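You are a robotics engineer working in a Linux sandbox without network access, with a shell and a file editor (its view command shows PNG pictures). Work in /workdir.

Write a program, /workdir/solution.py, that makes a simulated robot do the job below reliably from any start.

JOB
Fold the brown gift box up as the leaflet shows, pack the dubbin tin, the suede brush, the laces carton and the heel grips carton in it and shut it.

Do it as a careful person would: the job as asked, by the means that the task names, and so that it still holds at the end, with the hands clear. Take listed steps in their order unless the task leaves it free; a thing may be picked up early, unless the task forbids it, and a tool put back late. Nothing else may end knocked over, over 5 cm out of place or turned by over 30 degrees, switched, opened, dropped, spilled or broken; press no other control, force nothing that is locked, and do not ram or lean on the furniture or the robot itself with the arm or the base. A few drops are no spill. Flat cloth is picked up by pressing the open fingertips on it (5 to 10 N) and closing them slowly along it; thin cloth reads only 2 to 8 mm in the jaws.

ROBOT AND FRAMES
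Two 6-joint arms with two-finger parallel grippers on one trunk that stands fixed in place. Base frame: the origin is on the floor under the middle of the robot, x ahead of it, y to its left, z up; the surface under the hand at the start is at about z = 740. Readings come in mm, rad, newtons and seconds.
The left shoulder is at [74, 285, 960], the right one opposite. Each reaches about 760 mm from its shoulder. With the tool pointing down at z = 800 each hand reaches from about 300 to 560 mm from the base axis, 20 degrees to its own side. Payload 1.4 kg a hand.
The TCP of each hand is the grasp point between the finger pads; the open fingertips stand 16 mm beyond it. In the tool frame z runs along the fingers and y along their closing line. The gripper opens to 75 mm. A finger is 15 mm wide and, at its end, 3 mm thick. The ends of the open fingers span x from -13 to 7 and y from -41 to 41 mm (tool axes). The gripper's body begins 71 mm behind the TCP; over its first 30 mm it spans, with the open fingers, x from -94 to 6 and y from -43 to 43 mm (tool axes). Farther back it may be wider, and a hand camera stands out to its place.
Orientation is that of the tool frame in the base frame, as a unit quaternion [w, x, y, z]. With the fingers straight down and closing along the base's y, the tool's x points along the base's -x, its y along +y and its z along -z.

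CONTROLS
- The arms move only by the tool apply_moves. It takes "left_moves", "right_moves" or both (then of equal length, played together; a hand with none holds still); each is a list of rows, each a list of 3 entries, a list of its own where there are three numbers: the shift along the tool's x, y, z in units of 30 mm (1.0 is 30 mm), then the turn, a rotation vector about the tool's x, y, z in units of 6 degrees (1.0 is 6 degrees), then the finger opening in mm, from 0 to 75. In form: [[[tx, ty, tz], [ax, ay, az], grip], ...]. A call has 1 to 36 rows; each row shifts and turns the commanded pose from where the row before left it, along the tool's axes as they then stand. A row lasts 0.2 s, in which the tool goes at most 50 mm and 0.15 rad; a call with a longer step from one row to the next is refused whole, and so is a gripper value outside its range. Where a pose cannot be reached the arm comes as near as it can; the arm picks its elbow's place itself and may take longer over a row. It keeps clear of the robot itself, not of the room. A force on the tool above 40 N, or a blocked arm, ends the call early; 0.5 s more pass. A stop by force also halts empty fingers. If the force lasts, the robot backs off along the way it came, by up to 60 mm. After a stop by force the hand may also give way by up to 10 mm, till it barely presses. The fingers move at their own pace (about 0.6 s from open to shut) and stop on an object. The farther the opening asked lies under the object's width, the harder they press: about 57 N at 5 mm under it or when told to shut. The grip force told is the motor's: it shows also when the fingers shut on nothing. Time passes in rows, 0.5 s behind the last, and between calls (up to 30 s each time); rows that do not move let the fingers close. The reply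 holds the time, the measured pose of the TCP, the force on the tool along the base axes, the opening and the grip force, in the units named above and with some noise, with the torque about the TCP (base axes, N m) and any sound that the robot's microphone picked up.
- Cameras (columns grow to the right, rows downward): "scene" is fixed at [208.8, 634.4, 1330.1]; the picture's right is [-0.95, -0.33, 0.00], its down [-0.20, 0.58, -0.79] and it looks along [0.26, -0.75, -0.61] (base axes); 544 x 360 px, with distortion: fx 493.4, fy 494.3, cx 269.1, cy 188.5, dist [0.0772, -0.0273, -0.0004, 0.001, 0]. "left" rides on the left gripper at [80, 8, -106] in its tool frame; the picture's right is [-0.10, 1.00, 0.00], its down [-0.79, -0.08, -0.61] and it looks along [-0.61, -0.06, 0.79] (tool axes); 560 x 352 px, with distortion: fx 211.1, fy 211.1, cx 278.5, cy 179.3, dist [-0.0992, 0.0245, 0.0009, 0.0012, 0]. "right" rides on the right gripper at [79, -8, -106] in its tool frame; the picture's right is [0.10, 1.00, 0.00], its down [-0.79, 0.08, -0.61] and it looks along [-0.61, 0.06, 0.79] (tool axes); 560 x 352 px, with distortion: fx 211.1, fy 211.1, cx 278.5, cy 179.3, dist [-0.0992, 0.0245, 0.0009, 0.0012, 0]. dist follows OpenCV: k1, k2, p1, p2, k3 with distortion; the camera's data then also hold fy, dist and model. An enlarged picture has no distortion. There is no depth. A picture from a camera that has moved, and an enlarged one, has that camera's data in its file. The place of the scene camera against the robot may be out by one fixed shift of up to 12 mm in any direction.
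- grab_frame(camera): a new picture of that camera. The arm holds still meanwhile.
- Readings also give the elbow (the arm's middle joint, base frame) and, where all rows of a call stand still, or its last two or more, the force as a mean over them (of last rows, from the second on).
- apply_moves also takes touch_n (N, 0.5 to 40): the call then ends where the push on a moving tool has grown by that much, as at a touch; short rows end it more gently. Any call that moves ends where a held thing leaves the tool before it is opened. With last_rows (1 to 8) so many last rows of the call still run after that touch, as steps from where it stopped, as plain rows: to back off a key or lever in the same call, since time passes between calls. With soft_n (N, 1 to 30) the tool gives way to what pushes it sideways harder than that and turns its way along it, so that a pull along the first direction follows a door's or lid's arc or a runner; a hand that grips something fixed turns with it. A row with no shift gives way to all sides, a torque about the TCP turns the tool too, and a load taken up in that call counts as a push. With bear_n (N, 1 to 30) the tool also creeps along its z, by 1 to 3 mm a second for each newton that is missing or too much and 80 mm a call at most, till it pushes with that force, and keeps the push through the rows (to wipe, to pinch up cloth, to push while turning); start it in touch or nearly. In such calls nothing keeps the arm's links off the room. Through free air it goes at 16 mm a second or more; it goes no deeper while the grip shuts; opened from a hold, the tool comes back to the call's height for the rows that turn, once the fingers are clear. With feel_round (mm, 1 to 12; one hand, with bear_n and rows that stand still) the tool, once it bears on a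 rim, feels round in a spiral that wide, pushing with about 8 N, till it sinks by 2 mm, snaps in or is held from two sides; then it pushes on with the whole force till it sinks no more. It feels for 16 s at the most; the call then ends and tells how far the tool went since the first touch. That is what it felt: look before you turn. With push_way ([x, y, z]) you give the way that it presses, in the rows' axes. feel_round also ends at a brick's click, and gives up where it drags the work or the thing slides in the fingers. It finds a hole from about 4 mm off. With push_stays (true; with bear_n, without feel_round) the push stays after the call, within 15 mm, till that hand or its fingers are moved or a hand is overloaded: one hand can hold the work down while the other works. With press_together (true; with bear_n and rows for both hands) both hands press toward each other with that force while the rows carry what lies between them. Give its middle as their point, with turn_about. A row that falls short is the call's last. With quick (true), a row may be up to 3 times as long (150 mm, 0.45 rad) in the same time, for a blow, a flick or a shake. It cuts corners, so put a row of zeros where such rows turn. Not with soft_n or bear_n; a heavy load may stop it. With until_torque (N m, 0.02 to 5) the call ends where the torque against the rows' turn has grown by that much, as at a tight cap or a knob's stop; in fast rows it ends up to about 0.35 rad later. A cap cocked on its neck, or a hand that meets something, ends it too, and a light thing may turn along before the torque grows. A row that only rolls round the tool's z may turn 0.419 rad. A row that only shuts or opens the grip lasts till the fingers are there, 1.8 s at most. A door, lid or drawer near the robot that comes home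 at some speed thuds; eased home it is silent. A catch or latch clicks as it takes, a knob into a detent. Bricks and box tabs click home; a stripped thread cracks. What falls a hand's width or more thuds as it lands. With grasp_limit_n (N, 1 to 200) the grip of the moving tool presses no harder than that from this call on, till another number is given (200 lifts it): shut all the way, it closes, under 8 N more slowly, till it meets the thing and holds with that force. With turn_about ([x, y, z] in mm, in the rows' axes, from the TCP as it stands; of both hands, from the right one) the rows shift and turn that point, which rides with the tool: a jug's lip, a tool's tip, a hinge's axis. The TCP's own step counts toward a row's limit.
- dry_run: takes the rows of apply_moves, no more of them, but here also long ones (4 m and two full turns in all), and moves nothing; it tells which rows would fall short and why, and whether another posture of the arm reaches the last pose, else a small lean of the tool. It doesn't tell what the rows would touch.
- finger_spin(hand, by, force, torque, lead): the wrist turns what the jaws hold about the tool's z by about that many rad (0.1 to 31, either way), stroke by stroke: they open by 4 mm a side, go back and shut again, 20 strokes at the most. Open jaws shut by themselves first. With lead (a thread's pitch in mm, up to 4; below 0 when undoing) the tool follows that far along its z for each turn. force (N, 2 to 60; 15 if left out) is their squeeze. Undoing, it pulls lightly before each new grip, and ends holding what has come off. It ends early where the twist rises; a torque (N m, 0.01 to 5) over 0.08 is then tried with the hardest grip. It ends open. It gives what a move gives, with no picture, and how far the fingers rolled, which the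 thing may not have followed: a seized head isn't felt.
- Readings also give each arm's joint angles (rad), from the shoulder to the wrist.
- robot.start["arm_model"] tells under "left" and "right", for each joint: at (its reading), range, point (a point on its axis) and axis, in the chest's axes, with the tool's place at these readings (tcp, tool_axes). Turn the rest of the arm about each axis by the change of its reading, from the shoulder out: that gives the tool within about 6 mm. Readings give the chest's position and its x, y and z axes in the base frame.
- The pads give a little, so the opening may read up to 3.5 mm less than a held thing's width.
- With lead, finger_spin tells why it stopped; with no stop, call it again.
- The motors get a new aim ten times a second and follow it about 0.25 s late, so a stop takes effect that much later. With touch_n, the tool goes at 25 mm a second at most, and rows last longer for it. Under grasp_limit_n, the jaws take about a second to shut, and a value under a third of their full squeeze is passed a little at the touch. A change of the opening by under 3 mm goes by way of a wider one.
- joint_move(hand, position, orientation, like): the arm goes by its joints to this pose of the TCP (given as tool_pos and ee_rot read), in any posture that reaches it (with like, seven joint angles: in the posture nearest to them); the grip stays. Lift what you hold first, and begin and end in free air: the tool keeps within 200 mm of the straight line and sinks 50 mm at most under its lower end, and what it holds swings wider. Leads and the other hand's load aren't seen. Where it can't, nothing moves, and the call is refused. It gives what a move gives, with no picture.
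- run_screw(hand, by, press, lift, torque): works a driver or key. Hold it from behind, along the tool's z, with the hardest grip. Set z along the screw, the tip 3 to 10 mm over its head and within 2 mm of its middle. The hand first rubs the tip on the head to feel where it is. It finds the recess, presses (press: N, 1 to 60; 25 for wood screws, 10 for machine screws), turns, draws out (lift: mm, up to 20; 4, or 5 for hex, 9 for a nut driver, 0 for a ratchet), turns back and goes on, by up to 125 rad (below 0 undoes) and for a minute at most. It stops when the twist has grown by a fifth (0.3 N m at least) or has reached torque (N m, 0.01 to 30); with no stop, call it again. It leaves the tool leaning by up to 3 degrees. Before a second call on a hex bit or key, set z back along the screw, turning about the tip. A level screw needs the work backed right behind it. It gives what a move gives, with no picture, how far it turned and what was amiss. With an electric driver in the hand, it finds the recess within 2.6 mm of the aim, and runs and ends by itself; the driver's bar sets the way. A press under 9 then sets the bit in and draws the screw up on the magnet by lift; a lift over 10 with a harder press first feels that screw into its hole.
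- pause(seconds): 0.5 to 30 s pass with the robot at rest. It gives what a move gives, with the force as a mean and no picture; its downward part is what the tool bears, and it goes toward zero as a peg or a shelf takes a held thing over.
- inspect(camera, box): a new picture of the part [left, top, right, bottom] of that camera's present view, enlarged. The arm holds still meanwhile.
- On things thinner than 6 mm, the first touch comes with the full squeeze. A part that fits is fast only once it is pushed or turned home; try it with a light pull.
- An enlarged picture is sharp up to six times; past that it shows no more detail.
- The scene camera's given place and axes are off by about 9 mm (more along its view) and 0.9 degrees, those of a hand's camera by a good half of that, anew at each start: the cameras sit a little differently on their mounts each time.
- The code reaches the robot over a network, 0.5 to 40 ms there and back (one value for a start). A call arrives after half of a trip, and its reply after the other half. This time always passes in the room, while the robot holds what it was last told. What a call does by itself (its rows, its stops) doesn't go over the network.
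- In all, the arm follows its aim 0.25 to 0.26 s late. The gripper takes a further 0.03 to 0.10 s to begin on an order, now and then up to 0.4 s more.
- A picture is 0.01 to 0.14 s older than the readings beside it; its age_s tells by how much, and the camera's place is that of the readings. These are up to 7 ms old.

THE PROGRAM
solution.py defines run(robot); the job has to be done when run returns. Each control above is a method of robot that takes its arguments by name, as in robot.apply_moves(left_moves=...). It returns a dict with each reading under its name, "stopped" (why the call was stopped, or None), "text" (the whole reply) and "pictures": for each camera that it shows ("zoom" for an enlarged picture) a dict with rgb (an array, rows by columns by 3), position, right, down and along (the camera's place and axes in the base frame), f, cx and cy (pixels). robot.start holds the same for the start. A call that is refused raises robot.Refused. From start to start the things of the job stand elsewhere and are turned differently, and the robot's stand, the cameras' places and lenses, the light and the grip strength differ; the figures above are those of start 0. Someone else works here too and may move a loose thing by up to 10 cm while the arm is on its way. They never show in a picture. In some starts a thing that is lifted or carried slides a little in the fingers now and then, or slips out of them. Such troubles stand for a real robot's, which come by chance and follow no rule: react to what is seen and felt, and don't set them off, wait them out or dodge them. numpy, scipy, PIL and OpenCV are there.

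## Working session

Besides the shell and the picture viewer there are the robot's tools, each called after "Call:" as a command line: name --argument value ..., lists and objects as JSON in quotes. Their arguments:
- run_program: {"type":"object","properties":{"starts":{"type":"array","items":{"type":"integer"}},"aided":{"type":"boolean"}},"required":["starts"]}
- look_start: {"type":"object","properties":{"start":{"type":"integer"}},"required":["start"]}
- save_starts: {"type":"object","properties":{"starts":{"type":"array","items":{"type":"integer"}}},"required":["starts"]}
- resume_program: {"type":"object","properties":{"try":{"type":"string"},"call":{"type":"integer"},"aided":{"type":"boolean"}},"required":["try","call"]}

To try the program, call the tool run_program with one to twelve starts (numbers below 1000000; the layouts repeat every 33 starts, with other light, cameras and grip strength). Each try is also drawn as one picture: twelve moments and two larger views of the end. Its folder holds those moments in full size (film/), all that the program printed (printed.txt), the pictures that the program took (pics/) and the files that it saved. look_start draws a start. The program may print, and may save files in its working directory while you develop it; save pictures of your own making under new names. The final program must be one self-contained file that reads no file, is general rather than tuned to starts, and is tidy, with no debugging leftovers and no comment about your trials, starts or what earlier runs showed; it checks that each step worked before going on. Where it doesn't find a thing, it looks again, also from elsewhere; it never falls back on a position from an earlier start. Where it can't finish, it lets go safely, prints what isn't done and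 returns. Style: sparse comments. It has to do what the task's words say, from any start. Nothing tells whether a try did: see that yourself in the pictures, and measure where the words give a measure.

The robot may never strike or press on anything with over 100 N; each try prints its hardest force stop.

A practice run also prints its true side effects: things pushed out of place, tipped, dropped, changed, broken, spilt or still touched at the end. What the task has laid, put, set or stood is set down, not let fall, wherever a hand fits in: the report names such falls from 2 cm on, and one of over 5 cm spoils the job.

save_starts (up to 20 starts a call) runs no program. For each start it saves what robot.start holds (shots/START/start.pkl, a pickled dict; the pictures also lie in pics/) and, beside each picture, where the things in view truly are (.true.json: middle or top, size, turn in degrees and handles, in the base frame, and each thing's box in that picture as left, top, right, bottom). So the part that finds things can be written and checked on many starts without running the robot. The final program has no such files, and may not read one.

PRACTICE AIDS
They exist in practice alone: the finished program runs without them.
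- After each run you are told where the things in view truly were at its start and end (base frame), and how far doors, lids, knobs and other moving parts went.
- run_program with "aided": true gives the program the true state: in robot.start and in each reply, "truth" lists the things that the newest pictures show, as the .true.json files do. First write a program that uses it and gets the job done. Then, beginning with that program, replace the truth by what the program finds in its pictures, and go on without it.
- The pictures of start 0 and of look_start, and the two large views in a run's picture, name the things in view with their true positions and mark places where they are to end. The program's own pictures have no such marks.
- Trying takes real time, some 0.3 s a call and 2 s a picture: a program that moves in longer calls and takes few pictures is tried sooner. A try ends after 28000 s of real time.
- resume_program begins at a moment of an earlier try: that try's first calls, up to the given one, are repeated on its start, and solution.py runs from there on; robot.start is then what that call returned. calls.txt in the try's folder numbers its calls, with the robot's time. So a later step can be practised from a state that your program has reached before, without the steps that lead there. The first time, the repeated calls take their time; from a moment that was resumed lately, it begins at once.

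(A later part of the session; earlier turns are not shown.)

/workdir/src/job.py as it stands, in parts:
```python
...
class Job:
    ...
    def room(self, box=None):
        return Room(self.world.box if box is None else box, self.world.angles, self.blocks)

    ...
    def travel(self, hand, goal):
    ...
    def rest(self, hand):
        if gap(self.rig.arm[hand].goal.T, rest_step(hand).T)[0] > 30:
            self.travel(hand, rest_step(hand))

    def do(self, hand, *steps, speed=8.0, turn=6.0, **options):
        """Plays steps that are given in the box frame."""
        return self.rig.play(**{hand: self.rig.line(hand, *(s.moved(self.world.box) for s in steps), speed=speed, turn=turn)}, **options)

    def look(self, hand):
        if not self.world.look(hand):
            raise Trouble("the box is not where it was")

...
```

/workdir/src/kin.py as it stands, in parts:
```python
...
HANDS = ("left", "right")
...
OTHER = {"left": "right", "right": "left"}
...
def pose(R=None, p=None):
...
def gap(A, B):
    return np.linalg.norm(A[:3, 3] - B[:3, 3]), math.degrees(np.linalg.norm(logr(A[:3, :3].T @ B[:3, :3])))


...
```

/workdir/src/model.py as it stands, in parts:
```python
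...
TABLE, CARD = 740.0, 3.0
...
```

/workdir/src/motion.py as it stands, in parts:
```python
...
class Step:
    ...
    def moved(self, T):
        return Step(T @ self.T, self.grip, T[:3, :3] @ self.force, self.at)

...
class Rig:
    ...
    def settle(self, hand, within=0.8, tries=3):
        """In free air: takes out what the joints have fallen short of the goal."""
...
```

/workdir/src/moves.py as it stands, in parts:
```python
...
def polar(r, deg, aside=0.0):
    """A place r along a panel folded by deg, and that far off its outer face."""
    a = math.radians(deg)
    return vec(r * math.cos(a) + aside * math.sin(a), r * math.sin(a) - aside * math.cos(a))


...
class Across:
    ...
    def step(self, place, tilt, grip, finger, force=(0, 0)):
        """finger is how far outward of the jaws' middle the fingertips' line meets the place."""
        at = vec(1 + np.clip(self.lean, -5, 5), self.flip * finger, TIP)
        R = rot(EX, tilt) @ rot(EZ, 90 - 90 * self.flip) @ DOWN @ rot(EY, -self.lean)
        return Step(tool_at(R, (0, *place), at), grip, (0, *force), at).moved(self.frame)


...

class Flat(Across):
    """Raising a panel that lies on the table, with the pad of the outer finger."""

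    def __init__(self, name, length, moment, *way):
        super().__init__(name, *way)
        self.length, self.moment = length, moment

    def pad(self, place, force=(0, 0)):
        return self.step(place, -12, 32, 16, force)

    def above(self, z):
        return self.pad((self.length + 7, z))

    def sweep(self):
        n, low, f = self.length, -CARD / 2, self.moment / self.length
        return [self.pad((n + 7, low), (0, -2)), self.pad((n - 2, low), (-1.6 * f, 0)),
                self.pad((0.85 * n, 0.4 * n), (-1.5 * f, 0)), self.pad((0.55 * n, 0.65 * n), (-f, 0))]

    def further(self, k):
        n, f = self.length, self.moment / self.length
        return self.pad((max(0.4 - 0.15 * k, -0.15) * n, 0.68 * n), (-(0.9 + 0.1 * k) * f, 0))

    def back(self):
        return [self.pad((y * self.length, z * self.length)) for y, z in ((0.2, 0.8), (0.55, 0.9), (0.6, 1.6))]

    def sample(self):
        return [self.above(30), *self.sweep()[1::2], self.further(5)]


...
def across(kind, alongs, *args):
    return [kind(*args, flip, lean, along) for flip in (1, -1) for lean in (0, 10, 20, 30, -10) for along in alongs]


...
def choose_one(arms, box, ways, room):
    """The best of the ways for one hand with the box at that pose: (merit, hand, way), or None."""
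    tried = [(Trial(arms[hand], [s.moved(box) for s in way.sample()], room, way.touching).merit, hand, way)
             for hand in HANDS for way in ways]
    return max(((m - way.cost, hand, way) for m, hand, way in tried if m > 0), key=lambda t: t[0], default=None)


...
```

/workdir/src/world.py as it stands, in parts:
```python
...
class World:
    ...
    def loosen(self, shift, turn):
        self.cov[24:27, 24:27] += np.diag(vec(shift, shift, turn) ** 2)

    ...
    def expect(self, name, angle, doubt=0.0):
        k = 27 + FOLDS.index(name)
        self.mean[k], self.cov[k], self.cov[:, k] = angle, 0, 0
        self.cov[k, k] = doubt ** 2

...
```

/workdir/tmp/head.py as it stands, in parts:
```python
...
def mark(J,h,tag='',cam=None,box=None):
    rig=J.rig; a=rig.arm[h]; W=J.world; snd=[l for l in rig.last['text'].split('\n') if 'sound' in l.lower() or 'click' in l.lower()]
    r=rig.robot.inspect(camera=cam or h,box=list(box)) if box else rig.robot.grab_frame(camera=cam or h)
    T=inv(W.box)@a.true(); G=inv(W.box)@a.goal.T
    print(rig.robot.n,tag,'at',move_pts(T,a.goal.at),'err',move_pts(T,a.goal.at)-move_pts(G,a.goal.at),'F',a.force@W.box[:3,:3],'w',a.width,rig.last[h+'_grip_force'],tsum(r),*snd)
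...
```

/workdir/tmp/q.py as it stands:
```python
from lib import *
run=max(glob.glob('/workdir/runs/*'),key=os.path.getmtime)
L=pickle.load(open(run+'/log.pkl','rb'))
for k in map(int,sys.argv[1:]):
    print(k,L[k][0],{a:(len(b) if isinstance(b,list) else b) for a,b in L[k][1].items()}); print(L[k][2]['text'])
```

```bash
cd /workdir && cat src/world.py tmp/head.py tmp/e.py b.sh rr.sh; cat src/kin.py
```

```text
# ---------------------------------------------------------------- what is known of the arms and the box

FOLDS = NAMES[1:]
JOINT_DOUBT = vec(1.2, 1.5, 2.0, 3.0, 2.5, 2.5)  # degrees, fixed for a start
PLAY_DOUBT = vec(0.35, 0.25, 0.3, 0.8, 0.7, 0.9)  # degrees, changes as a joint moves


class World:
    """A Kalman filter over the joints' errors, the box's place and its folds."""

    def __init__(self, rig, place, doubt):
        self.rig = rig
        self.mean = np.r_[np.zeros(24), place, np.zeros(len(FOLDS))]
        self.cov = np.diag(np.r_[JOINT_DOUBT, PLAY_DOUBT, JOINT_DOUBT, PLAY_DOUBT, doubt, np.zeros(len(FOLDS))] ** 2)

    @property
    def place(self):
        return self.mean[24:27].copy()

    @property
    def box(self):
        return self.box_at(self.place)

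    @staticmethod
    def box_at(place):
        return pose(rot(EZ, place[2]), (place[0], place[1], TABLE))

    @property
    def angles(self):
        return dict(zip(FOLDS, self.mean[27:]))

    def crease(self, name):
        """x along the crease, y the way its panel lies when flat, z the way it rises."""
        parent, point, axis, _ = PANELS[name]
        a = vec(*axis, 0)
        return self.box @ panel_pose(parent, self.angles) @ pose(np.c_[a, np.cross(EZ, a), EZ], (*point, CARD / 2))

    def loosen(self, shift, turn):
        self.cov[24:27, 24:27] += np.diag(vec(shift, shift, turn) ** 2)

    def moved_to(self, box_in_tool, tool):
        box = tool @ box_in_tool
        self.mean[24:27] = box[0, 3], box[1, 3], heading(box[:3, 0])
        self.loosen(9, 4)

    def expect(self, name, angle, doubt=0.0):
        k = 27 + FOLDS.index(name)
        self.mean[k], self.cov[k], self.cov[:, k] = angle, 0, 0
        self.cov[k, k] = doubt ** 2

    def age(self, hand):
        arm, k = self.rig.arm[hand], 6 + 12 * HANDS.index(hand)
        keep = np.ones(len(self.mean))
        keep[k:k + 6] = 0.97 * np.exp(-np.degrees(arm.travel) / 12)
        arm.travel = np.zeros(6)
        self.mean *= keep
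        self.cov *= np.outer(keep, keep)
        self.cov[k:k + 6, k:k + 6] += np.diag(PLAY_DOUBT ** 2 * (1 - keep[k:k + 6] ** 2))

    def picture(self, hand):
        arm = self.rig.arm[hand]
        reply = self.rig.robot.grab_frame(camera=hand)
        view = View(reply["pictures"][hand])
        if arm.mount is None:
            arm.mount, quality = camera_mount(view, inv(arm.read) @ view.T, arm.width)
            print("mount", hand, arm.mount[:3, 3], quality)
        view.mask = finger_mask(view, view.T @ inv(arm.mount), arm.width)
        self.reply = reply
        return view

    def look(self, hand, panels=None, least=0.33):
        arm, k = self.rig.arm[hand], 12 * HANDS.index(hand)
        view = self.picture(hand)
        self.age(hand)
        free = [j for j in range(27, len(self.mean)) if self.cov[j, j] > 0.01]
        pick = np.eye(len(self.mean))
        A = np.r_[pick[k:k + 6] + pick[k + 6:k + 12], pick[24:27], pick[free]]
        S = A @ self.cov @ A.T
        L, known = np.linalg.cholesky(S), self.angles

        def scene(z):
            y = A @ self.mean + L @ z
            camera = arm_frames(hand, arm.q + np.radians(y[:6]))[-1] @ arm.mount
            return [inv(self.box_at(y[6:9])) @ camera], {**known, **{FOLDS[j - 27]: a for j, a in zip(free, y[9:])}}

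        fit = Fit([view], scene, np.full(len(S), 1.3), panels)
        self.fit, self.view, self.seen = fit, view, scene(fit.x)
        if fit.count < 25 or fit.quality < least:
            return False
        left = np.linalg.inv(np.eye(len(S)) + 0.5 * (fit.H - np.eye(len(S))) / 1.3 ** 2)
        gain = self.cov @ A.T @ np.linalg.inv(S)
        self.mean += gain @ L @ fit.x
        self.cov -= gain @ (S - L @ left @ L.T) @ gain.T
        for i, h in enumerate(HANDS):
            self.rig.arm[h].set_offset(np.radians(self.mean[12 * i:12 * i + 6] + self.mean[12 * i + 6:12 * i + 12]))
        return True
import sys,glob,os,pickle,copy,traceback; sys.path.insert(0,'/workdir')
from dev import *
TN={'front':'front wall','rim':'wall top','inner':'inner wall','back':'back wall','lid':'lid','flap':'lid flap'}
for _s,_n in((1,'left'),(-1,'right')):
    TN['side',_s]=_n+' side'; TN['front ear',_s]=_n+' front ear'; TN['back ear',_s]=_n+' back ear'; TN['wing',_s]=_n+' lid wing'
USE_TRUTH=True
def take_truth(W,r):
    T={t['name']:t for t in r.get('truth') or []}
    for k,n in TN.items():
        t=T.get('brown gift box '+n)
        if t: W.expect(k,t['now'],0)
    B=true_box(T.values(),pose,rot,EZ)
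    if B is not None:
        W.mean[24:27]=B[0,3],B[1,3],heading(B[:3,0]); W.cov[24:27]=0; W.cov[:,24:27]=0; W.cov[24:27,24:27]=np.diag([1,1,.3])
_pic=World.picture
def _picture(W,hand):
    v=_pic(W,hand)
    W.rig.robot.meta[W.rig.robot.n]=dict(mean=W.mean.copy(),cov=W.cov.copy(),mount=W.rig.arm[hand].mount,travel=W.rig.arm[hand].travel.copy())
    if USE_TRUTH: take_truth(W,W.reply)
    return v
World.picture=_picture
_look=World.look
def _lk(W,hand,*a,**k):
    ok=_look(W,hand,*a,**k); print(W.rig.robot.n,'look',hand,ok,f'q={W.fit.quality:.2f} n={W.fit.count}',tsum(W.reply)); return ok or USE_TRUTH
World.look=_lk
def mark(J,h,tag='',cam=None,box=None):
    rig=J.rig; a=rig.arm[h]; W=J.world; snd=[l for l in rig.last['text'].split('\n') if 'sound' in l.lower() or 'click' in l.lower()]
    r=rig.robot.inspect(camera=cam or h,box=list(box)) if box else rig.robot.grab_frame(camera=cam or h)
    T=inv(W.box)@a.true(); G=inv(W.box)@a.goal.T
    print(rig.robot.n,tag,'at',move_pts(T,a.goal.at),'err',move_pts(T,a.goal.at)-move_pts(G,a.goal.at),'F',a.force@W.box[:3,:3],'w',a.width,rig.last[h+'_grip_force'],tsum(r),*snd)
Job.mark=mark
def zoom(J,p=(0,0,20),half=90):
    v=View(J.scene0); c=v.pixels(move_pts(J.world.box,p)); c=np.clip(c,(half,half*.66),v.size-(half,half*.66))
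    J.robot.inspect(camera='scene',box=[int(c[0]-half),int(c[1]-half*.66),int(c[0]+half),int(c[1]+half*.66)])
def ckpt(J,name):
    r=J.robot; r.pause(seconds=0.5); J.rig.note(r.log[-1][2])
    W={k:v for k,v in J.world.__dict__.items() if k not in('rig','fit','view','reply','seen')}
    arms={h:{**a.__dict__,'goal':a.goal.__dict__} for h,a in J.rig.arm.items()}
    j={k:v for k,v in J.__dict__.items() if k not in('robot','rig','world')}
    os.makedirs('/workdir/ck',exist_ok=True)
    pickle.dump((name,r.n,W,arms,j),open(f"ck_{name}_{r.n}_{J.rig.last['clock']:.1f}.pkl",'wb')); print('CKPT',name,'call',r.n)
def restore(J):
    fs=sorted(glob.glob(f"/workdir/runs/*/ck_*_{J.robot.start['clock']:.1f}.pkl"),key=os.path.getmtime)
    name,n,W,arms,j=pickle.load(open(fs[-1],'rb')); J.robot.n=n; J.robot.n0=n
    J.world=World.__new__(World); J.world.__dict__.update(W); J.world.rig=J.rig; J.__dict__.update(j)
    for h,a in arms.items():
        g=Step(np.eye(4),0); g.__dict__.update(a['goal']); J.rig.arm[h].__dict__.update({**a,'goal':g})
    print('resumed',name,n); return name
def run(robot):
    robot=Logged(robot); J=Job(robot); rig=J.rig
    robot.extra=lambda:{h:(a.aim.copy(),a.goal.T.copy(),a.q_goal.copy(),a.way.copy()) for h,a in rig.arm.items()}
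    try:
        done=restore(J) if robot.start['clock']>0.01 else None
        if done is None: J.scene0=robot.start['pictures']['scene']
        names=[n for n,_ in STAGES]
        for n,f in STAGES[names.index(done)+1 if done else 0:]:
            f(J); ckpt(J,n)
    except Trouble as e:
        print('TROUBLE',e, traceback.format_exc().split('\n')[-9:-2:2])
        for c in('scene','left','right'): print(tsum(robot.grab_frame(camera=c)))
    finally: robot.save()
def truth_start(J):
    B=true_box(J.robot.start['truth'],pose,rot,EZ)
    J.world=World(J.rig,(B[0,3],B[1,3],heading(B[:3,0])),(2,2,1))
    for t in J.robot.start['truth']:
        if t['name'] in('dubbin tin','suede brush','laces carton','heel grips carton'):
            J.blocks.append((pose(rot(EZ,t['yaw']),t['centre']),np.array([-.5,.5])[:,None]*t['size']))
    for h in HANDS:
        J.rest(OTHER[h]); J.travel(h,Step(J.world.box@pose(DOWN,(-20,70*SIDE[h],130)),75)); J.look(h)
def tool(R,p,at=(0,0,TIP)):
    return pose(R,np.array(p,float)-R@np.array(at,float))
def dry(J,h,poses):
    A=J.rig.arm[h].aim; rows=[]
    for T in poses:
        D=inv(A)@T; rows.append([(D[:3,3]/30).tolist(),(np.degrees(logr(D[:3,:3]))/6).tolist(),60]); A=T
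    return J.robot.dry_run(**{h+'_moves':rows})
def sides(J):
    for s in(-1,1): J.fold_flat(('side',s))
def ears(J):
    for n in(('front ear',1),('front ear',-1),('back ear',-1),('back ear',1)): J.fold_ear(n)
def turn(J): J.shift_box(vec(390,-10,-90))
STAGES=[('start',truth_start),('sides',sides),('ears',ears),('turn',turn)]
STAGES+=[('pry',lambda J:J.pry('front')),('front',lambda J:J.fold_front()),('roll',lambda J:J.roll_front())]
def seat(J):
    hand, flip, lean, along, h = J.taken
    way=Front(flip,lean,along)
    J.do(hand,way.step((-5.5,56),0,0,0),way.step((-5.5,52),0,0,0)); J.rig.settle(hand)
    for f in (8,16,24,32):
        J.do(hand,*[way.step((-5.5,45),0,0,0,(0,-f))]*3,speed=3); J.mark(hand,f'press {f}')
    J.do(hand,way.step((-5.5,45),0,0,0),way.step((-5.5,90),0,0,0)); J.mark(hand,'up')
STAGES+=[('seat',seat)]
def true_items(J):
    seen={}
    for c in('scene',):
        for t in J.robot.grab_frame(camera=c)['truth']:
            if t['name'] in('dubbin tin','suede brush','laces carton','heel grips carton'): seen[t['name']]=t
    print({k:(t['centre'],t['yaw']) for k,t in seen.items()})
    J.blocks=[(pose(rot(EZ,t['yaw']),t['centre']),np.array([-.5,.5])[:,None]*t['size']) for t in seen.values()]
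def turn2(J):
    true_items(J); J.shift_box(vec(440,0,-110)); true_items(J)
def wing1(J): J.fold_flat(('wing',1)); J.curl(('wing',1),25)
STAGES+=[('turn2',turn2),('wing1',wing1),('wing2',lambda J:(J.fold_flat(('wing',-1)),J.curl(('wing',-1),25))),('flap',lambda J:J.fold_flat('flap')),('back',lambda J:J.fold_back())]
cd /workdir; (for f in $(cat order.txt); do cat src/$f.py; done; cat tmp/head.py ${1:-tmp/e.py}) > solution.py; python3 -m py_compile solution.py
cd /workdir; d=$(ls -dt runs/* | head -1); grep -v " look " $d/printed.txt | sed -E 's/ at \[[^]]*\]//; s/ +/ /g' | cut -c1-${2:-150} | head -${1:-60}
import math
import re
from itertools import product

import cv2
import numpy as np
from scipy import ndimage
from scipy.optimize import least_squares
from scipy.spatial.distance import cdist
from scipy.spatial.transform import Rotation

# ---------------------------------------------------------------- geometry

EX, EY, EZ = np.eye(3)
DOWN = np.diag([-1.0, 1.0, -1.0])
HANDS = ("left", "right")
SIDE = {"left": 1, "right": -1}
OTHER = {"left": "right", "right": "left"}


def vec(*a):
    return np.array(a, float)


def unit(v):
    return np.asarray(v, float) / np.linalg.norm(v)


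def rotv(v):
    return cv2.Rodrigues(np.asarray(v, float))[0]


def logr(R):
    return Rotation.from_matrix(R).as_rotvec()


def rot(axis, deg):
    return rotv(unit(axis) * math.radians(deg))


def pose(R=None, p=None):
    T = np.eye(4)
    if R is not None:
        T[:3, :3] = R
    if p is not None:
        T[:3, 3] = p
    return T


def inv(T):
    return pose(T[:3, :3].T, -T[:3, :3].T @ T[:3, 3])


def move_pts(T, P):
    return np.asarray(P, float) @ T[:3, :3].T + T[:3, 3]


def about(point, axis, deg):
    R = rot(axis, deg)
    return pose(R, np.asarray(point, float) - R @ point)


def blend(A, B, t):
    return pose(A[:3, :3] @ rotv(t * logr(A[:3, :3].T @ B[:3, :3])), A[:3, 3] + t * (B[:3, 3] - A[:3, 3]))


def gap(A, B):
    return np.linalg.norm(A[:3, 3] - B[:3, 3]), math.degrees(np.linalg.norm(logr(A[:3, :3].T @ B[:3, :3])))


def wrap(deg):
    return (deg + 180) % 360 - 180


def heading(v):
    return math.degrees(math.atan2(v[1], v[0]))


# ---------------------------------------------------------------- arm model

LOW = vec(-2.583, -1.535, 0.035, -1.535, 0.035, -2.059)
HIGH = vec(2.583, 2.059, 3.054, 1.535, 3.106, 2.059)
UPPER, FORE, FORE_BEND = 264.0, math.hypot(245, 60), math.atan2(60, 245)


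def arm_frames(hand, q):
    """Frames of the six links and of the tool; at home they all have the base's axes."""
    s = SIDE[hand]
    axes = (-s * EZ, EY, EY, EY, s * EX, s * EZ)
    steps = ((60, 300 * s, 960), (20, 0, 0), (0, 0, 264), (245, 0, 60), (0, 0, -74), (0, 0, 0))
    home = (0, 0, math.pi / 2, math.pi / 2, math.pi / 2, 0)
    T, out = np.eye(4), []
    for axis, step, a, a0 in zip(axes, steps, q, home):
        T = T @ pose(rotv(axis * (a - a0)), step)
        out.append(T)
    return out + [T @ pose(DOWN, (-44, 0, -166.3))]


def joints_for(hand, T):
    """Joint angles for a tool pose, and the least room to a limit (rad; below 0 if out of reach)."""
    s = SIDE[hand]
    x, z = T[:3, 0], T[:3, 2]
    w = T[:3, 3] - 44 * x - 166.3 * z - vec(60, 300 * s, 960)
    yaw = math.atan2(w[1], w[0])
    out, n = vec(math.cos(yaw), math.sin(yaw), 0), vec(-math.sin(yaw), math.cos(yaw), 0)
    pitch = math.atan2(-z @ out, -z[2])
    r, h = w @ out - 20 + 74 * math.sin(pitch), w[2] + 74 * math.cos(pitch)
    c = (r * r + h * h - UPPER ** 2 - FORE ** 2) / (2 * UPPER * FORE)
    bend = math.acos(min(max(c, -1), 1))
    q2 = math.pi / 2 - math.atan2(h, r) - math.atan2(FORE * math.sin(bend), UPPER + FORE * math.cos(bend))
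    q3 = bend + FORE_BEND
    lean = math.asin(min(max(z @ n, -1), 1))
    local = (rotv(EZ * yaw) @ rotv(EY * pitch) @ rotv(EX * lean)).T @ -x
    q = vec(-s * yaw, q2, q3, pitch - q2 - q3 + math.pi, math.pi / 2 + s * lean, s * math.atan2(local[1], local[0]))
    return q, min((q - LOW).min(), (HIGH - q).min(), (0.97 - c) * 3)
```

```bash
cd /workdir && sh b.sh && echo ok
```

```text
ok
```

Call:
resume_program --try "055_start4" --call 255 --aided true

```text
start 4: the program ran to its end; ended at 585 s after 76 calls; force stops 0; side effects: gift lid is still touched; picture: runs/056_start4/film.png
truly, at the start (base frame, mm): brown gift box middle [369.0, -44.0, 741.0], turned -91.0 degrees; dubbin tin middle [432.0, 230.0, 751.0], turned 20.0 degrees; brown gift box inside top [370.0, -44.0, 743.0], turned -91.0 degrees; suede brush middle [327.0, 188.0, 753.0], turned 8.0 degrees; laces carton middle [494.0, -262.0, 749.0], turned 38.0 degrees; heel grips carton middle [277.0, -295.0, 749.0], turned 24.0 degrees; brown gift box right front ear middle [275.0, -165.0, 741.0], turned to -0.0 degrees (shut 90.0, open 0.0); brown gift box right side middle [366.0, -168.0, 741.0], turned to 0.0 degrees (shut 90.0, open 0.0); brown gift box front wall middle [279.0, -43.0, 741.0], turned to -0.0 degrees (shut 90.0, open 0.0); brown gift box wall top middle [255.0, -42.0, 741.0], turned to -0.0 degrees (shut 90.0, open 0.0); brown gift box inner wall middle [230.0, -41.0, 741.0], turned to 0.0 degrees (shut 90.0, open 0.0); brown gift box left front ear middle [280.0, 80.0, 741.0], turned to -0.0 degrees (shut 90.0, open 0.0); brown gift box right back ear middle [455.0, -169.0, 741.0], turned to 0.0 degrees (shut 90.0, open 0.0); brown gift box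 left side middle [371.0, 79.0, 741.0], turned to 0.0 degrees (shut 90.0, open 0.0); brown gift box back wall middle [458.0, -46.0, 741.0], turned to -0.0 degrees (shut 90.0, open 0.0); brown gift box left back ear middle [460.0, 77.0, 741.0], turned to 0.0 degrees (shut 90.0, open 0.0)
truly, at the end (base frame, mm): brown gift box middle [437.0, -1.0, 742.0], turned 159.0 degrees; dubbin tin middle [432.0, 230.0, 751.0], turned 20.0 degrees; brown gift box inside top [437.0, -2.0, 743.0], turned 159.0 degrees; suede brush middle [327.0, 188.0, 753.0], turned 8.0 degrees; laces carton middle [446.0, -321.0, 749.0], turned 80.0 degrees; brown gift box back wall middle [405.0, -84.0, 742.0], turned to -0.1 degrees (shut 90.0, open 0.0); brown gift box lid middle [374.0, -162.0, 741.0], turned to 0.1 degrees (shut 90.0, open 0.0); brown gift box right lid wing middle [268.0, -123.0, 745.0], turned to 12.7 degrees (shut 90.0, open 0.0); brown gift box left back ear middle [485.0, -91.0, 763.0], turned to 83.3 degrees (shut 90.0, open 0.0); brown gift box left lid wing middle [463.0, -200.0, 757.0], turned to 93.4 degrees (shut 90.0, open 0.0); brown gift box right back ear middle [341.0, -35.0, 763.0], turned to 83.6 degrees (shut 90.0, open 0.0); brown gift box lid flap middle [345.0, -236.0, 742.0], turned to 0.4 degrees (shut 90.0, open 0.0); brown gift box left side middle [532.0, -38.0, 763.0], turned to 89.7 degrees (shut 90.0, open 0.0); brown gift box right side middle [343.0, 36.0, 763.0], turned to 89.7 degrees (shut 90.0, open 0.0); brown gift box wall top middle [461.0, 59.0, 784.0], turned to 94.2 degrees (shut 90.0, open 0.0); brown gift box front wall middle [462.0, 63.0, 763.0], turned to 89.3 degrees (shut 90.0, open 0.0)
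truly, parts that move: brown gift box right front ear turns from 90 (shut) to 0 (open) degrees: -0 at the start, -0 to -0 on the way, -0 at the end; brown gift box right side turns from 90 (shut) to 0 (open) degrees: 0 at the start, 0 to 89.7 on the way, 89.7 at the end; brown gift box front wall turns from 90 (shut) to 0 (open) degrees: -0 at the start, -0 to 89.4 on the way, 89.3 at the end; brown gift box wall top turns from 90 (shut) to 0 (open) degrees: -0 at the start, -0 to 94.3 on the way, 94.2 at the end; brown gift box inner wall turns from 90 (shut) to 0 (open) degrees: 0 at the start, 0 to 84.8 on the way, 84.8 at the end; brown gift box left front ear turns from 90 (shut) to 0 (open) degrees: -0 at the start, -0 to -0 on the way, -0 at the end; brown gift box right back ear turns from 90 (shut) to 0 (open) degrees: 0 at the start, 0 to 83.7 on the way, 83.6 at the end; brown gift box left side turns from 90 (shut) to 0 (open) degrees: 0 at the start, 0 to 89.7 on the way, 89.7 at the end
4. ]
286 up at [198.7  86.9  25.5] err [-1.3 -8.4  1. ] F [-4.6 11.1  0.7] w 33.2 1.7 box[437, 0, 742]y249t0 Lw=107 Rbe=84 Lbe=83 Rs=90 Ls=90 iw=85
290 look right True q=0.43 n=137 box[437, 0, 742]y248t0 Lw=64 Rbe=84 Rs=90 Lbe=83 Ls=90 wt=94
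curl ('wing', 1) (9.9, 'right') -1 0 [168.   97.    1.5]
293 look right True q=0.43 n=138 box[437, 0, 742]y248t0 Lw=64 Lbe=83 Ls=90 Rbe=84
298 stand at [169.8  52.8  -2.7] err [ 1.8 -2.2 -5.7] F [-0.3  1.2 28.6] w 75.0 0.0 box[437, 0, 742]y248t0 Lw=64 Lbe=83 Ls=90 Rbe=84
300 curl at [169.2  51.5  -1.6] err [ 1.2 -3.5 -4.6] F [-0.9  3.4 22.9] w 46.4 0.1 box[437, 0, 742]y248t0 Lw=90 Lbe=83 Ls=90 Rbe=84 iw=85
302 curl at [170.5  50.2  -1.6] err [ 2.5 -4.8 -4.6] F [-0.8  3.3 22.8] w 31.5 1.6 box[437, 0, 742]y248t0 Lw=137 Lbe=83 Ls=90 Rbe=84 Rs=90
304 curl at [170.5  50.1  -1.8] err [ 2.5 -4.9 -4.8] F [-1.9  3.2 22.1] w 23.3 0.0 box[437, 0, 742]y248t0 Lw=156 Lbe=83 Rbe=84 Ls=90 Rs=90
306 held at [170.5  50.1  -1.8] err [ 2.5 -4.9 -4.8] F [-1.9  3.2 22.1] w 23.3 0.0 box[437, 0, 742]y248t0 Lw=156 Lbe=83 Rbe=84 Ls=90 Rs=90
308 look right True q=0.45 n=145 box[437, 0, 742]y248t0 Lw=93 Lbe=83 Ls=90 Rbe=84
309 done at [168.9  54.2  61. ] err [ 1.7 -1.  -1. ] F [-0.4 -0.5 -4.1] w 59.6 0.1 box[437, 0, 742]y248t0 Lw=93 Lbe=83 Ls=90 Rbe=84
CKPT wing1 call 310
pry ('wing', -1) (9.9, 'right') 1 0 [168.  -97.    1.5]
312 look right True q=0.42 n=141 box[437, 0, 742]y248t0 Rbe=84 Rs=90 Lw=93 Lbe=83
314 look right True q=0.37 n=125 box[437, 0, 742]y248t0 Rbe=84 Rs=90 Lw=93 Lbe=83
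   slant -2.5 span 14.5 outward 0.3 11.8
322 tipped at [171.2 -84.7  -1. ] err [ 3.2 -2.2 -4. ] F [ 1.1 -1.4 19.6] w 40.9 7.8 box[436, 0, 742]y248t0 Rw=34 Rbe=84 Rs=90 Lw=93 Lbe=83 iw=85 wt=94
way ('wing', -1) right 0.3 {'flip': 1, 'lean': 0} [130.  25.   3.] [ 0.6  0.  -0.8]
326 look right True q=0.41 n=158 box[437, 0, 742]y249t0 Rw=13 Rbe=84 Rs=90 Lw=93 Lbe=83
TROUBLE stopped in row 10 (left hand): the arm was blocked (hand on something outside); the commanded pose is now the measured one ['    self.do(other, hold.slack(2), hold, speed=12)', '  File "solution.py", line 1171, in do', '           ~~~~~~~~~~~~~^^^^^^^^^^^^^^^^^^^^^^^^^^^^^^^^^^^^^^^^^^^^^^^^^^^^^^^^^^^^^^^^^^^^^^^^^^^^^^^^^^^^^^^^^^^^^^^^^^^^^^^^^^^^^', '    raise Trouble(why)']
box[437, -1, 742]y249t0 Rw=13 Lbe=83 Lw=93 Rbe=84 Ls=90 Rs=90 iw=85 wt=94
box[437, -1, 742]y249t0 Rw=13 Lbe=83 Lw=93 Rbe=84 Ls=90 Rs=90 iw=85 wt=94
box[437, -1, 742]y249t0 Rw=13 Lbe=83 Lw=93 Rbe=84 Ls=90 Rs=90 wt=94 fw=89
```

View /workdir/runs/056_start4/film.png

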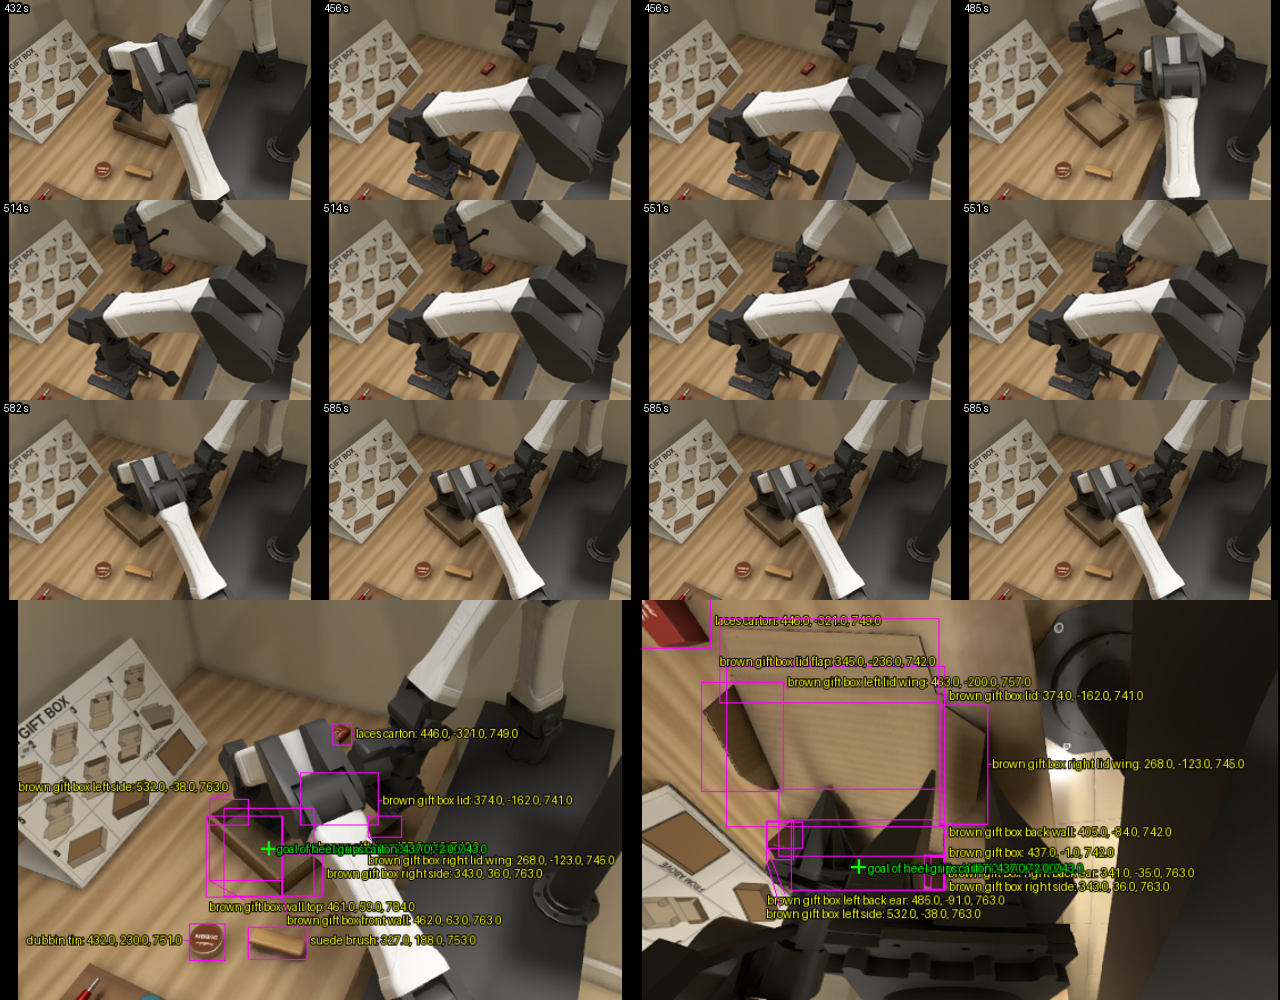

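```bash
cd /workdir && sh rr.sh 40 170; tail -8 runs/056_start4/calls.txt | cut -c1-250; ./py tmp/q.py 328 | cut -c1-900
```

```text
resumed turn2 255
pry ('wing', 1) (9.9, 'right') -1 0 [168. 97. 1.5]
 slant -2.5 span 16.4 outward 0.5 11.0
268 tipped err [-0.6 0.4 -3.5] F [ 0.4 1.8 15.9] w 44.1 8.1 box[439, -1, 742]y250t0 Lw=34 Lbe=83 Ls=90 Rbe=84 iw=85
way ('wing', 1) right 9.5 {'flip': -1, 'lean': 0} [130. -70. 3.] [ 0.2 0.2 -1. ]
 tip [17.4 18.8]
 tip [11.3 23.3]
 tip [ 0.1 24.2]
 tip [-10.1 24. ]
286 up err [-1.3 -8.4 1. ] F [-4.6 11.1 0.7] w 33.2 1.7 box[437, 0, 742]y249t0 Lw=107 Rbe=84 Lbe=83 Rs=90 Ls=90 iw=85
curl ('wing', 1) (9.9, 'right') -1 0 [168. 97. 1.5]
298 stand err [ 1.8 -2.2 -5.7] F [-0.3 1.2 28.6] w 75.0 0.0 box[437, 0, 742]y248t0 Lw=64 Lbe=83 Ls=90 Rbe=84
300 curl err [ 1.2 -3.5 -4.6] F [-0.9 3.4 22.9] w 46.4 0.1 box[437, 0, 742]y248t0 Lw=90 Lbe=83 Ls=90 Rbe=84 iw=85
302 curl err [ 2.5 -4.8 -4.6] F [-0.8 3.3 22.8] w 31.5 1.6 box[437, 0, 742]y248t0 Lw=137 Lbe=83 Ls=90 Rbe=84 Rs=90
304 curl err [ 2.5 -4.9 -4.8] F [-1.9 3.2 22.1] w 23.3 0.0 box[437, 0, 742]y248t0 Lw=156 Lbe=83 Rbe=84 Ls=90 Rs=90
306 held err [ 2.5 -4.9 -4.8] F [-1.9 3.2 22.1] w 23.3 0.0 box[437, 0, 742]y248t0 Lw=156 Lbe=83 Rbe=84 Ls=90 Rs=90
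309 done err [ 1.7 -1. -1. ] F [-0.4 -0.5 -4.1] w 59.6 0.1 box[437, 0, 742]y248t0 Lw=93 Lbe=83 Ls=90 Rbe=84
CKPT wing1 call 310
pry ('wing', -1) (9.9, 'right') 1 0 [168. -97. 1.5]
 slant -2.5 span 14.5 outward 0.3 11.8
322 tipped err [ 3.2 -2.2 -4. ] F [ 1.1 -1.4 19.6] w 40.9 7.8 box[436, 0, 742]y248t0 Rw=34 Rbe=84 Rs=90 Lw=93 Lbe=83 iw=85 wt=94
way ('wing', -1) right 0.3 {'flip': 1, 'lean': 0} [130. 25. 3.] [ 0.6 0. -0.8]
TROUBLE stopped in row 10 (left hand): the arm was blocked (hand on something outside); the commanded pose is now the measured one [' self.do(other, hold.slack(2), hold, 
box[437, -1, 742]y249t0 Rw=13 Lbe=83 Lw=93 Rbe=84 Ls=90 Rs=90 iw=85 wt=94
box[437, -1, 742]y249t0 Rw=13 Lbe=83 Lw=93 Rbe=84 Ls=90 Rs=90 iw=85 wt=94
box[437, -1, 742]y249t0 Rw=13 Lbe=83 Lw=93 Rbe=84 Ls=90 Rs=90 wt=94 fw=89
324 576.4 s apply_moves
325 578.0 s apply_moves
326 578.0 s grab_frame
327 582.0 s apply_moves
328 585.1 s apply_moves
329 585.1 s grab_frame
330 585.2 s grab_frame
331 585.2 s grab_frame
328 apply_moves {'left_moves': 10}
clock: 585.1
left_tool_pos: [414.4, -118.5, 763.1]
left_ee_rot: [-0.298, -0.556, 0.761, -0.15]
left_ft_force: [4.4, -1.9, 2.5]
left_ft_torque: [0.12, -0.15, 0.06]
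left_gripper_width: 0.0
left_grip_force: 34.8
left_joint angles: [0.618, 1.23, 0.0, 1.031, 0.764, 0.899, 1.92]
left_elbow: [279.1, 144.0, 1048.2]
right_tool_pos: [246.5, -136.2, 805.4]
right_ee_rot: [0.064, -0.569, 0.816, -0.085]
right_ft_force: [1.1, 0.1, -0.8]
right_ft_torque: [0.02, -0.01, -0.02]
right_gripper_width: 31.5
right_grip_force: 0.0
right_joint angles: [0.909, 0.251, 0.0, 2.32, 0.499, 1.772, -0.318]
right_elbow: [113.0, -232.2, 1216.1]
left joints allow a turn about the tool's z of: [1.047, 0.0]
chest position: [-0.1, 0.2, 960.1]
chest axes: [[1.0, 0.0, 0.0001], [0.0, 1.0, -0.0001], [-0.0001, 0.0001, 1.0]]
stops so far: 1
stopped in row 10 (left hand): the arm was blocked (hand on something outside); the commanded pose is now the measured one
```

```bash
cd /workdir && cat dev.py | head -60; cat lib.py; cat tmp/map.py; cat > tmp/lead.py <<'E'
import sys,pickle,glob; sys.path.insert(0,'/workdir')
from lib import *
for d in sorted(glob.glob('runs/0[3-5]*')):
    try: L=pickle.load(open(d+'/log.pkl','rb'))
    except Exception as e: continue
    best=[]
    for e in L:
        if e[0]!='apply_moves' or len(e)<4 or not e[3]: continue
        for h in HANDS:
            if h+'_moves' not in e[1]: continue
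            r=e[2]; w,x,y,z=r[h+'_ee_rot']; T=pose(Rotation.from_quat([x,y,z,w]).as_matrix(),r[h+'_tool_pos'])
            g=gap(e[3][h][0],T); best.append((round(g[0]),round(g[1]),h,(r['stopped'] or '')[:60]))
    print(d,sorted(best)[-3:])
E
./py tmp/lead.py
```

```text
"""Development harness: logs every call."""
import pickle, atexit, time
import numpy as np
np.set_printoptions(precision=1,suppress=True,linewidth=170)
class Logged:
    def __init__(s,robot):
        s.r=robot; s.start=robot.start; s.Refused=robot.Refused; s.log=[('start',{},robot.start,None)]; s.extra=None; s.n=0; s.n0=0; s.meta={}
    def __getattr__(s,name):
        f=getattr(s.r,name)
        def call(**kw):
            s.n+=1
            r=f(**kw)
            s.log.append((name,kw,r,s.extra() if s.extra else None)); return r
        return call
    def save(s): pickle.dump([('skip',{},{},None)]*s.n0+s.log,open('log.pkl','wb')); pickle.dump(s.meta,open('meta.pkl','wb'))
def true_box(truth,pose,rot,EZ):
    b=[t for t in truth if t['name']=='brown gift box']
    if not b: return None
    b=b[0]
    return pose(rot(EZ,b['yaw']+90),(b['centre'][0],b['centre'][1],740))
SHORT={'left side':'Ls','right side':'Rs','left front ear':'Lfe','right front ear':'Rfe','left back ear':'Lbe','right back ear':'Rbe','front wall':'fw','wall top':'wt','inner wall':'iw','back wall':'bw','lid':'lid','lid flap':'flap','left lid wing':'Lw','right lid wing':'Rw'}
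def tsum(r):
    out=[]
    for t in r.get('truth') or []:
        n=t['name']
        if n=='brown gift box': out.append(f"box{[int(x) for x in t['centre']]}y{t['yaw']+90:.0f}t{t['tilt']}")
        elif n.startswith('brown') and 'now' in t and abs(t['now'])>0.5: out.append(f"{SHORT[n[15:]]}={t['now']:.0f}")
    return ' '.join(out)
import sys,pickle,time,glob,os,json; sys.path.insert(0,'/workdir')
for _f in open('/workdir/order.txt').read().split(): exec(compile(open(f'/workdir/src/{_f}.py').read(),_f,'exec'))
from dev import *
from PIL import Image
def rdpose(r,h):
    w,x,y,z=r[h+'_ee_rot']; return pose(Rotation.from_quat([x,y,z,w]).as_matrix(),r[h+'_tool_pos'])
def draw(v,cam,angles,im=None,col=(0,255,255),sc=1):
    im=cv2.resize(v.rgb,None,fx=sc,fy=sc,interpolation=cv2.INTER_CUBIC) if im is None else im
    s=Sight(v,cam,angles,1)
    for p,f,c in zip(s.px,s.face,s.crease):
        cv2.circle(im,tuple((((p+.5)*sc-.5)*16).astype(int).tolist()),int(16*1.0),(255,0,0) if f else (0,0,255) if c else col,-1,cv2.LINE_AA,4)
    return im
def sheet(ims,ncol,fn='/workdir/tmp/m.png'):
    h=max(i.shape[0] for i in ims); w=max(i.shape[1] for i in ims); nr=(len(ims)+ncol-1)//ncol
    M=np.zeros((nr*h,ncol*w,3),np.uint8)
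    for k,i in enumerate(ims): M[k//ncol*h:k//ncol*h+i.shape[0],k%ncol*w:k%ncol*w+i.shape[1]]=i
    Image.fromarray(M).save(fn)
def hand_views(L):
    last=None
    for i,(n,kw,r,C) in enumerate(L):
        if 'left_tool_pos' in r: last=r
        if n in('grab_frame','inspect') and kw['camera']!='scene':
            h=kw['camera']; v=View(list(r['pictures'].values())[0]); T=rdpose(last,h)
            v.mask=finger_mask(v,T,last[h+'_gripper_width'])
            yield i,h,v,T,last,r,C
def shot_truth(s):
    T={}
    for c in('scene','left','right'):
        d=json.load(open(f'/workdir/shots/{s}/pics/000_{c}.true.json'))
        for t in d['things']: T[t['name']]=t
    return T
from lib import *
from multiprocessing import Pool
class A(Arm):
    def __init__(s,h): s.hand=h; s.offset=np.zeros(6)
arms={h:A(h) for h in HANDS}
OPS=[('side',-1),('side',1),('front ear',-1),('front ear',1),('back ear',-1),('back ear',1),'front',('wing',-1),('wing',1),'flap','back']
ONLY=eval(sys.argv[4]) if len(sys.argv)>4 else range(11)
MV={}
for i,n in enumerate(OPS):
    ways,held=fold_moves(n)
    for w in ways: w.keys=w.sample()
    ang={m:85. for m in OPS[:i]}
    if i>6: ang.update(rim=90,inner=90,front=90)
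    if i>9: ang.update(flap=55)
    MV[n]=ways,held,ang,(None if 'ear' in n[0] or n=='back' else pry_moves(n))
def ev(p):
    B=World.box_at(p); out=''
    for i,n in enumerate(OPS):
        if i not in ONLY: continue
        ways,held,ang,pry=MV[n]; room=Room(B,ang,[])
        b=choose(arms,B,ways,held,room)
        out+='.' if not b else '?' if pry and not choose_one(arms,B,pry,room) else b[1][0].upper() if b[0]>4 else b[1][0]
        if i in(1,5,6): out+=' '
    return out
if __name__=='__main__':
    TH=eval(sys.argv[1]); XS=eval(sys.argv[2]); YS=eval(sys.argv[3])
    P=[(x,y,t) for t in TH for x in XS for y in YS]
    with Pool(2) as pool: R=dict(zip(P,pool.map(ev,P,4)))
    print('ops: Rs Ls | Rfe Lfe Rbe Lbe | front | Rw Lw flap ; columns y=',YS)
    for t in TH:
        for x in XS: print(f'{t:4d} {x}','   '.join(R[x,y,t] for y in YS))
runs/030_start4 [(61, 13, 'right', ''), (65, 11, 'left', ''), (79, 11, 'left', '')]
runs/031_start4 [(83, 18, 'right', ''), (89, 13, 'left', ''), (100, 20, 'right', '')]
runs/032_start4 [(94, 18, 'right', ''), (95, 18, 'right', ''), (97, 18, 'right', '')]
runs/033_start4 [(95, 20, 'right', ''), (97, 19, 'left', ''), (111, 21, 'left', '')]
runs/034_start4 [(45, 9, 'right', ''), (54, 9, 'right', ''), (70, 9, 'left', '')]
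runs/035_start4 [(65, 9, 'left', ''), (82, 18, 'right', ''), (89, 18, 'left', '')]
runs/036_start4 [(48, 3, 'right', ''), (63, 3, 'left', ''), (66, 9, 'left', '')]
runs/037_start4 [(64, 4, 'left', ''), (65, 9, 'left', ''), (68, 11, 'left', '')]
runs/038_start4 [(79, 19, 'right', ''), (81, 20, 'right', ''), (143, 28, 'right', '')]
runs/039_start4 [(72, 9, 'left', ''), (77, 14, 'right', ''), (99, 18, 'right', '')]
runs/040_start4 []
runs/041_start4 [(73, 10, 'left', ''), (80, 14, 'right', ''), (98, 18, 'right', '')]
runs/042_start4 [(44, 5, 'left', ''), (45, 5, 'right', ''), (46, 8, 'right', '')]
runs/043_start4 [(16, 2, 'left', ''), (16, 3, 'left', ''), (29, 3, 'left', '')]
runs/044_start4 [(41, 4, 'left', ''), (66, 3, 'left', ''), (114, 20, 'right', '')]
runs/045_start4 [(80, 8, 'left', ''), (82, 7, 'left', 'stopped in row 15 (left hand): the held thing left the tool;'), (89, 8, 'left', '')]
runs/046_start4 [(61, 5, 'left', ''), (61, 5, 'left', ''), (64, 6, 'left', '')]
runs/047_start4 [(39, 5, 'left', ''), (64, 6, 'left', ''), (120, 22, 'right', '')]
runs/048_start4 [(34, 5, 'left', ''), (41, 6, 'left', ''), (121, 23, 'right', '')]
runs/049_start4 [(39, 6, 'left', ''), (108, 24, 'right', ''), (120, 23, 'right', '')]
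runs/050_start4 [(22, 6, 'left', ''), (26, 3, 'left', ''), (60, 13, 'left', '')]
runs/051_start4 [(76, 7, 'left', ''), (78, 7, 'left', ''), (112, 24, 'right', '')]
runs/052_start4 [(62, 7, 'left', ''), (72, 8, 'left', ''), (72, 8, 'left', '')]
runs/053_start4 [(48, 5, 'left', ''), (68, 7, 'left', ''), (83, 8, 'left', '')]
runs/054_start4 [(106, 19, 'right', ''), (110, 20, 'right', ''), (124, 19, 'left', '')]
runs/055_start4 [(105, 13, 'left', ''), (113, 23, 'right', ''), (120, 19, 'left', '')]
runs/056_start4 [(81, 13, 'right', ''), (83, 9, 'left', ''), (185, 32, 'left', 'stopped in row 10 (left hand): the arm was blocked (hand on ')]
```

```bash
cd /workdir
python3 - <<'E'
import re
p='/workdir/src/moves.py'; s=open(p).read()
s=s.replace('''class Flat(Across):''','''class Lever(Across):
    """One fingertip stands on the card behind a crease, the other takes the panel's edge round as the hand tilts."""

    def __init__(self, name, length, tilt, *way):
        super().__init__(name, *way)
        self.length, self.tilt, self.foot = length, tilt, 66 - length
        self.cost += 0.5 * (30 - tilt)

    def astride(self, slant, z, press=0.0, grip=75):
        return self.step((37.5 - self.foot, z), slant, grip, 0, (0, -press))

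    def stand(self, tilt, span, grip, press=26.0, up=0.0):
        return self.step((-self.foot, CARD / 2 + up), tilt, grip, -span / 2, (0, -press))

    def span(self, tilt, deg):
        """The opening at which the outer finger meets the panel."""
        return (polar(self.length, deg, CARD / 2) + (self.foot, 0)) @ polar(1, tilt)

    def angle(self, tilt, span):
        return min(range(max(int(tilt), 0), 150), key=lambda deg: abs(self.span(tilt, deg) - span))

    def sample(self):
        return [self.astride(-4, 40), self.astride(-6, 0, 11), self.stand(self.tilt, 60, 60), self.stand(self.tilt, 20, 20)]


class Flat(Across):''')
open(p,'w').write(s)
E
cat >> tmp/e.py <<'E'
def lever(J,name,length,tilt=25):
    W,rig=J.world,J.rig
    s=name[1] if isinstance(name,tuple) else 0
    al={'w':(11*s,-5*s,27*s),'s':(0,-35,35),'f':(0,-45,45)}[(name[0] if s else name)[0]]
    _,hand,way=best=choose_one(rig.arm,W.box,across(Lever,al,name,length,tilt),J.room())
    print('lever',name,best[:2],way.flip,way.lean,way.frame[:3,3])
    arm,slant=rig.arm[hand],-2.0
    J.rest(OTHER[hand]); J.travel(hand,way.astride(slant,55).moved(W.box)); J.look(hand)
    J.do(hand,way.astride(slant,18),speed=12); J.look(hand)
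    J.do(hand,way.astride(slant,9),speed=5); rig.settle(hand)
    J.do(hand,way.astride(slant,0),way.astride(slant,0,11),speed=3)
    J.do(hand,*[way.astride(slant,0,11,length+3)]*5,grasp_limit_n=10)
    span=arm.width; print('span',span-length); way.foot=span-length
    J.do(hand,way.astride(slant,0,22,span-5),*[way.stand(t,span,span-12) for t in (-1,2,*range(5,tilt,4),tilt,tilt)],grasp_limit_n=16)
    J.mark(hand,f'tipped {way.angle(tilt,arm.width)}')
    for k in range(4):
        J.robot.pause(seconds=5)
        w=arm.width
        J.do(hand,*[way.stand(t,g,g) for t,g in zip(np.linspace(tilt,3,6),np.linspace(min(w+10,75),75,6))],way.stand(3,75,75))
        J.mark(hand,'open')
        J.do(hand,*[way.stand(3,66,30)]*5,grasp_limit_n=11)
        w=arm.width; J.mark(hand,f'took {way.angle(3,w)}')
        J.do(hand,*[way.stand(t,w-(t-3)*(0.3+0.2*k),24) for t in (*range(6,tilt,4),tilt,tilt,tilt)])
        J.mark(hand,f'tipped {way.angle(tilt,arm.width)}')
        if way.angle(tilt,arm.width)>88: break
    J.do(hand,*[way.stand(min(tilt,21),g,g) for g in np.arange(20,arm.width,4)[::-1]],way.stand(21,20,20),grasp_limit_n=200)
    J.mark(hand,'curled'); J.robot.pause(seconds=20)
    J.do(hand,*[way.stand(t,g,g,20) for g,t in ((27,18),(34,15),(42,10),(50,5),(54,2))],way.stand(2,54,54,0),way.stand(2,54,54,0,60),speed=12)
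    W.loosen(3,1.5); W.expect(name,86,5); J.look(hand); J.mark(hand,'done')
STAGES=STAGES[:10]+[('wing2',lambda J:lever(J,('wing',-1),33.8))]
E
sh b.sh
```

```text
(no output)
```

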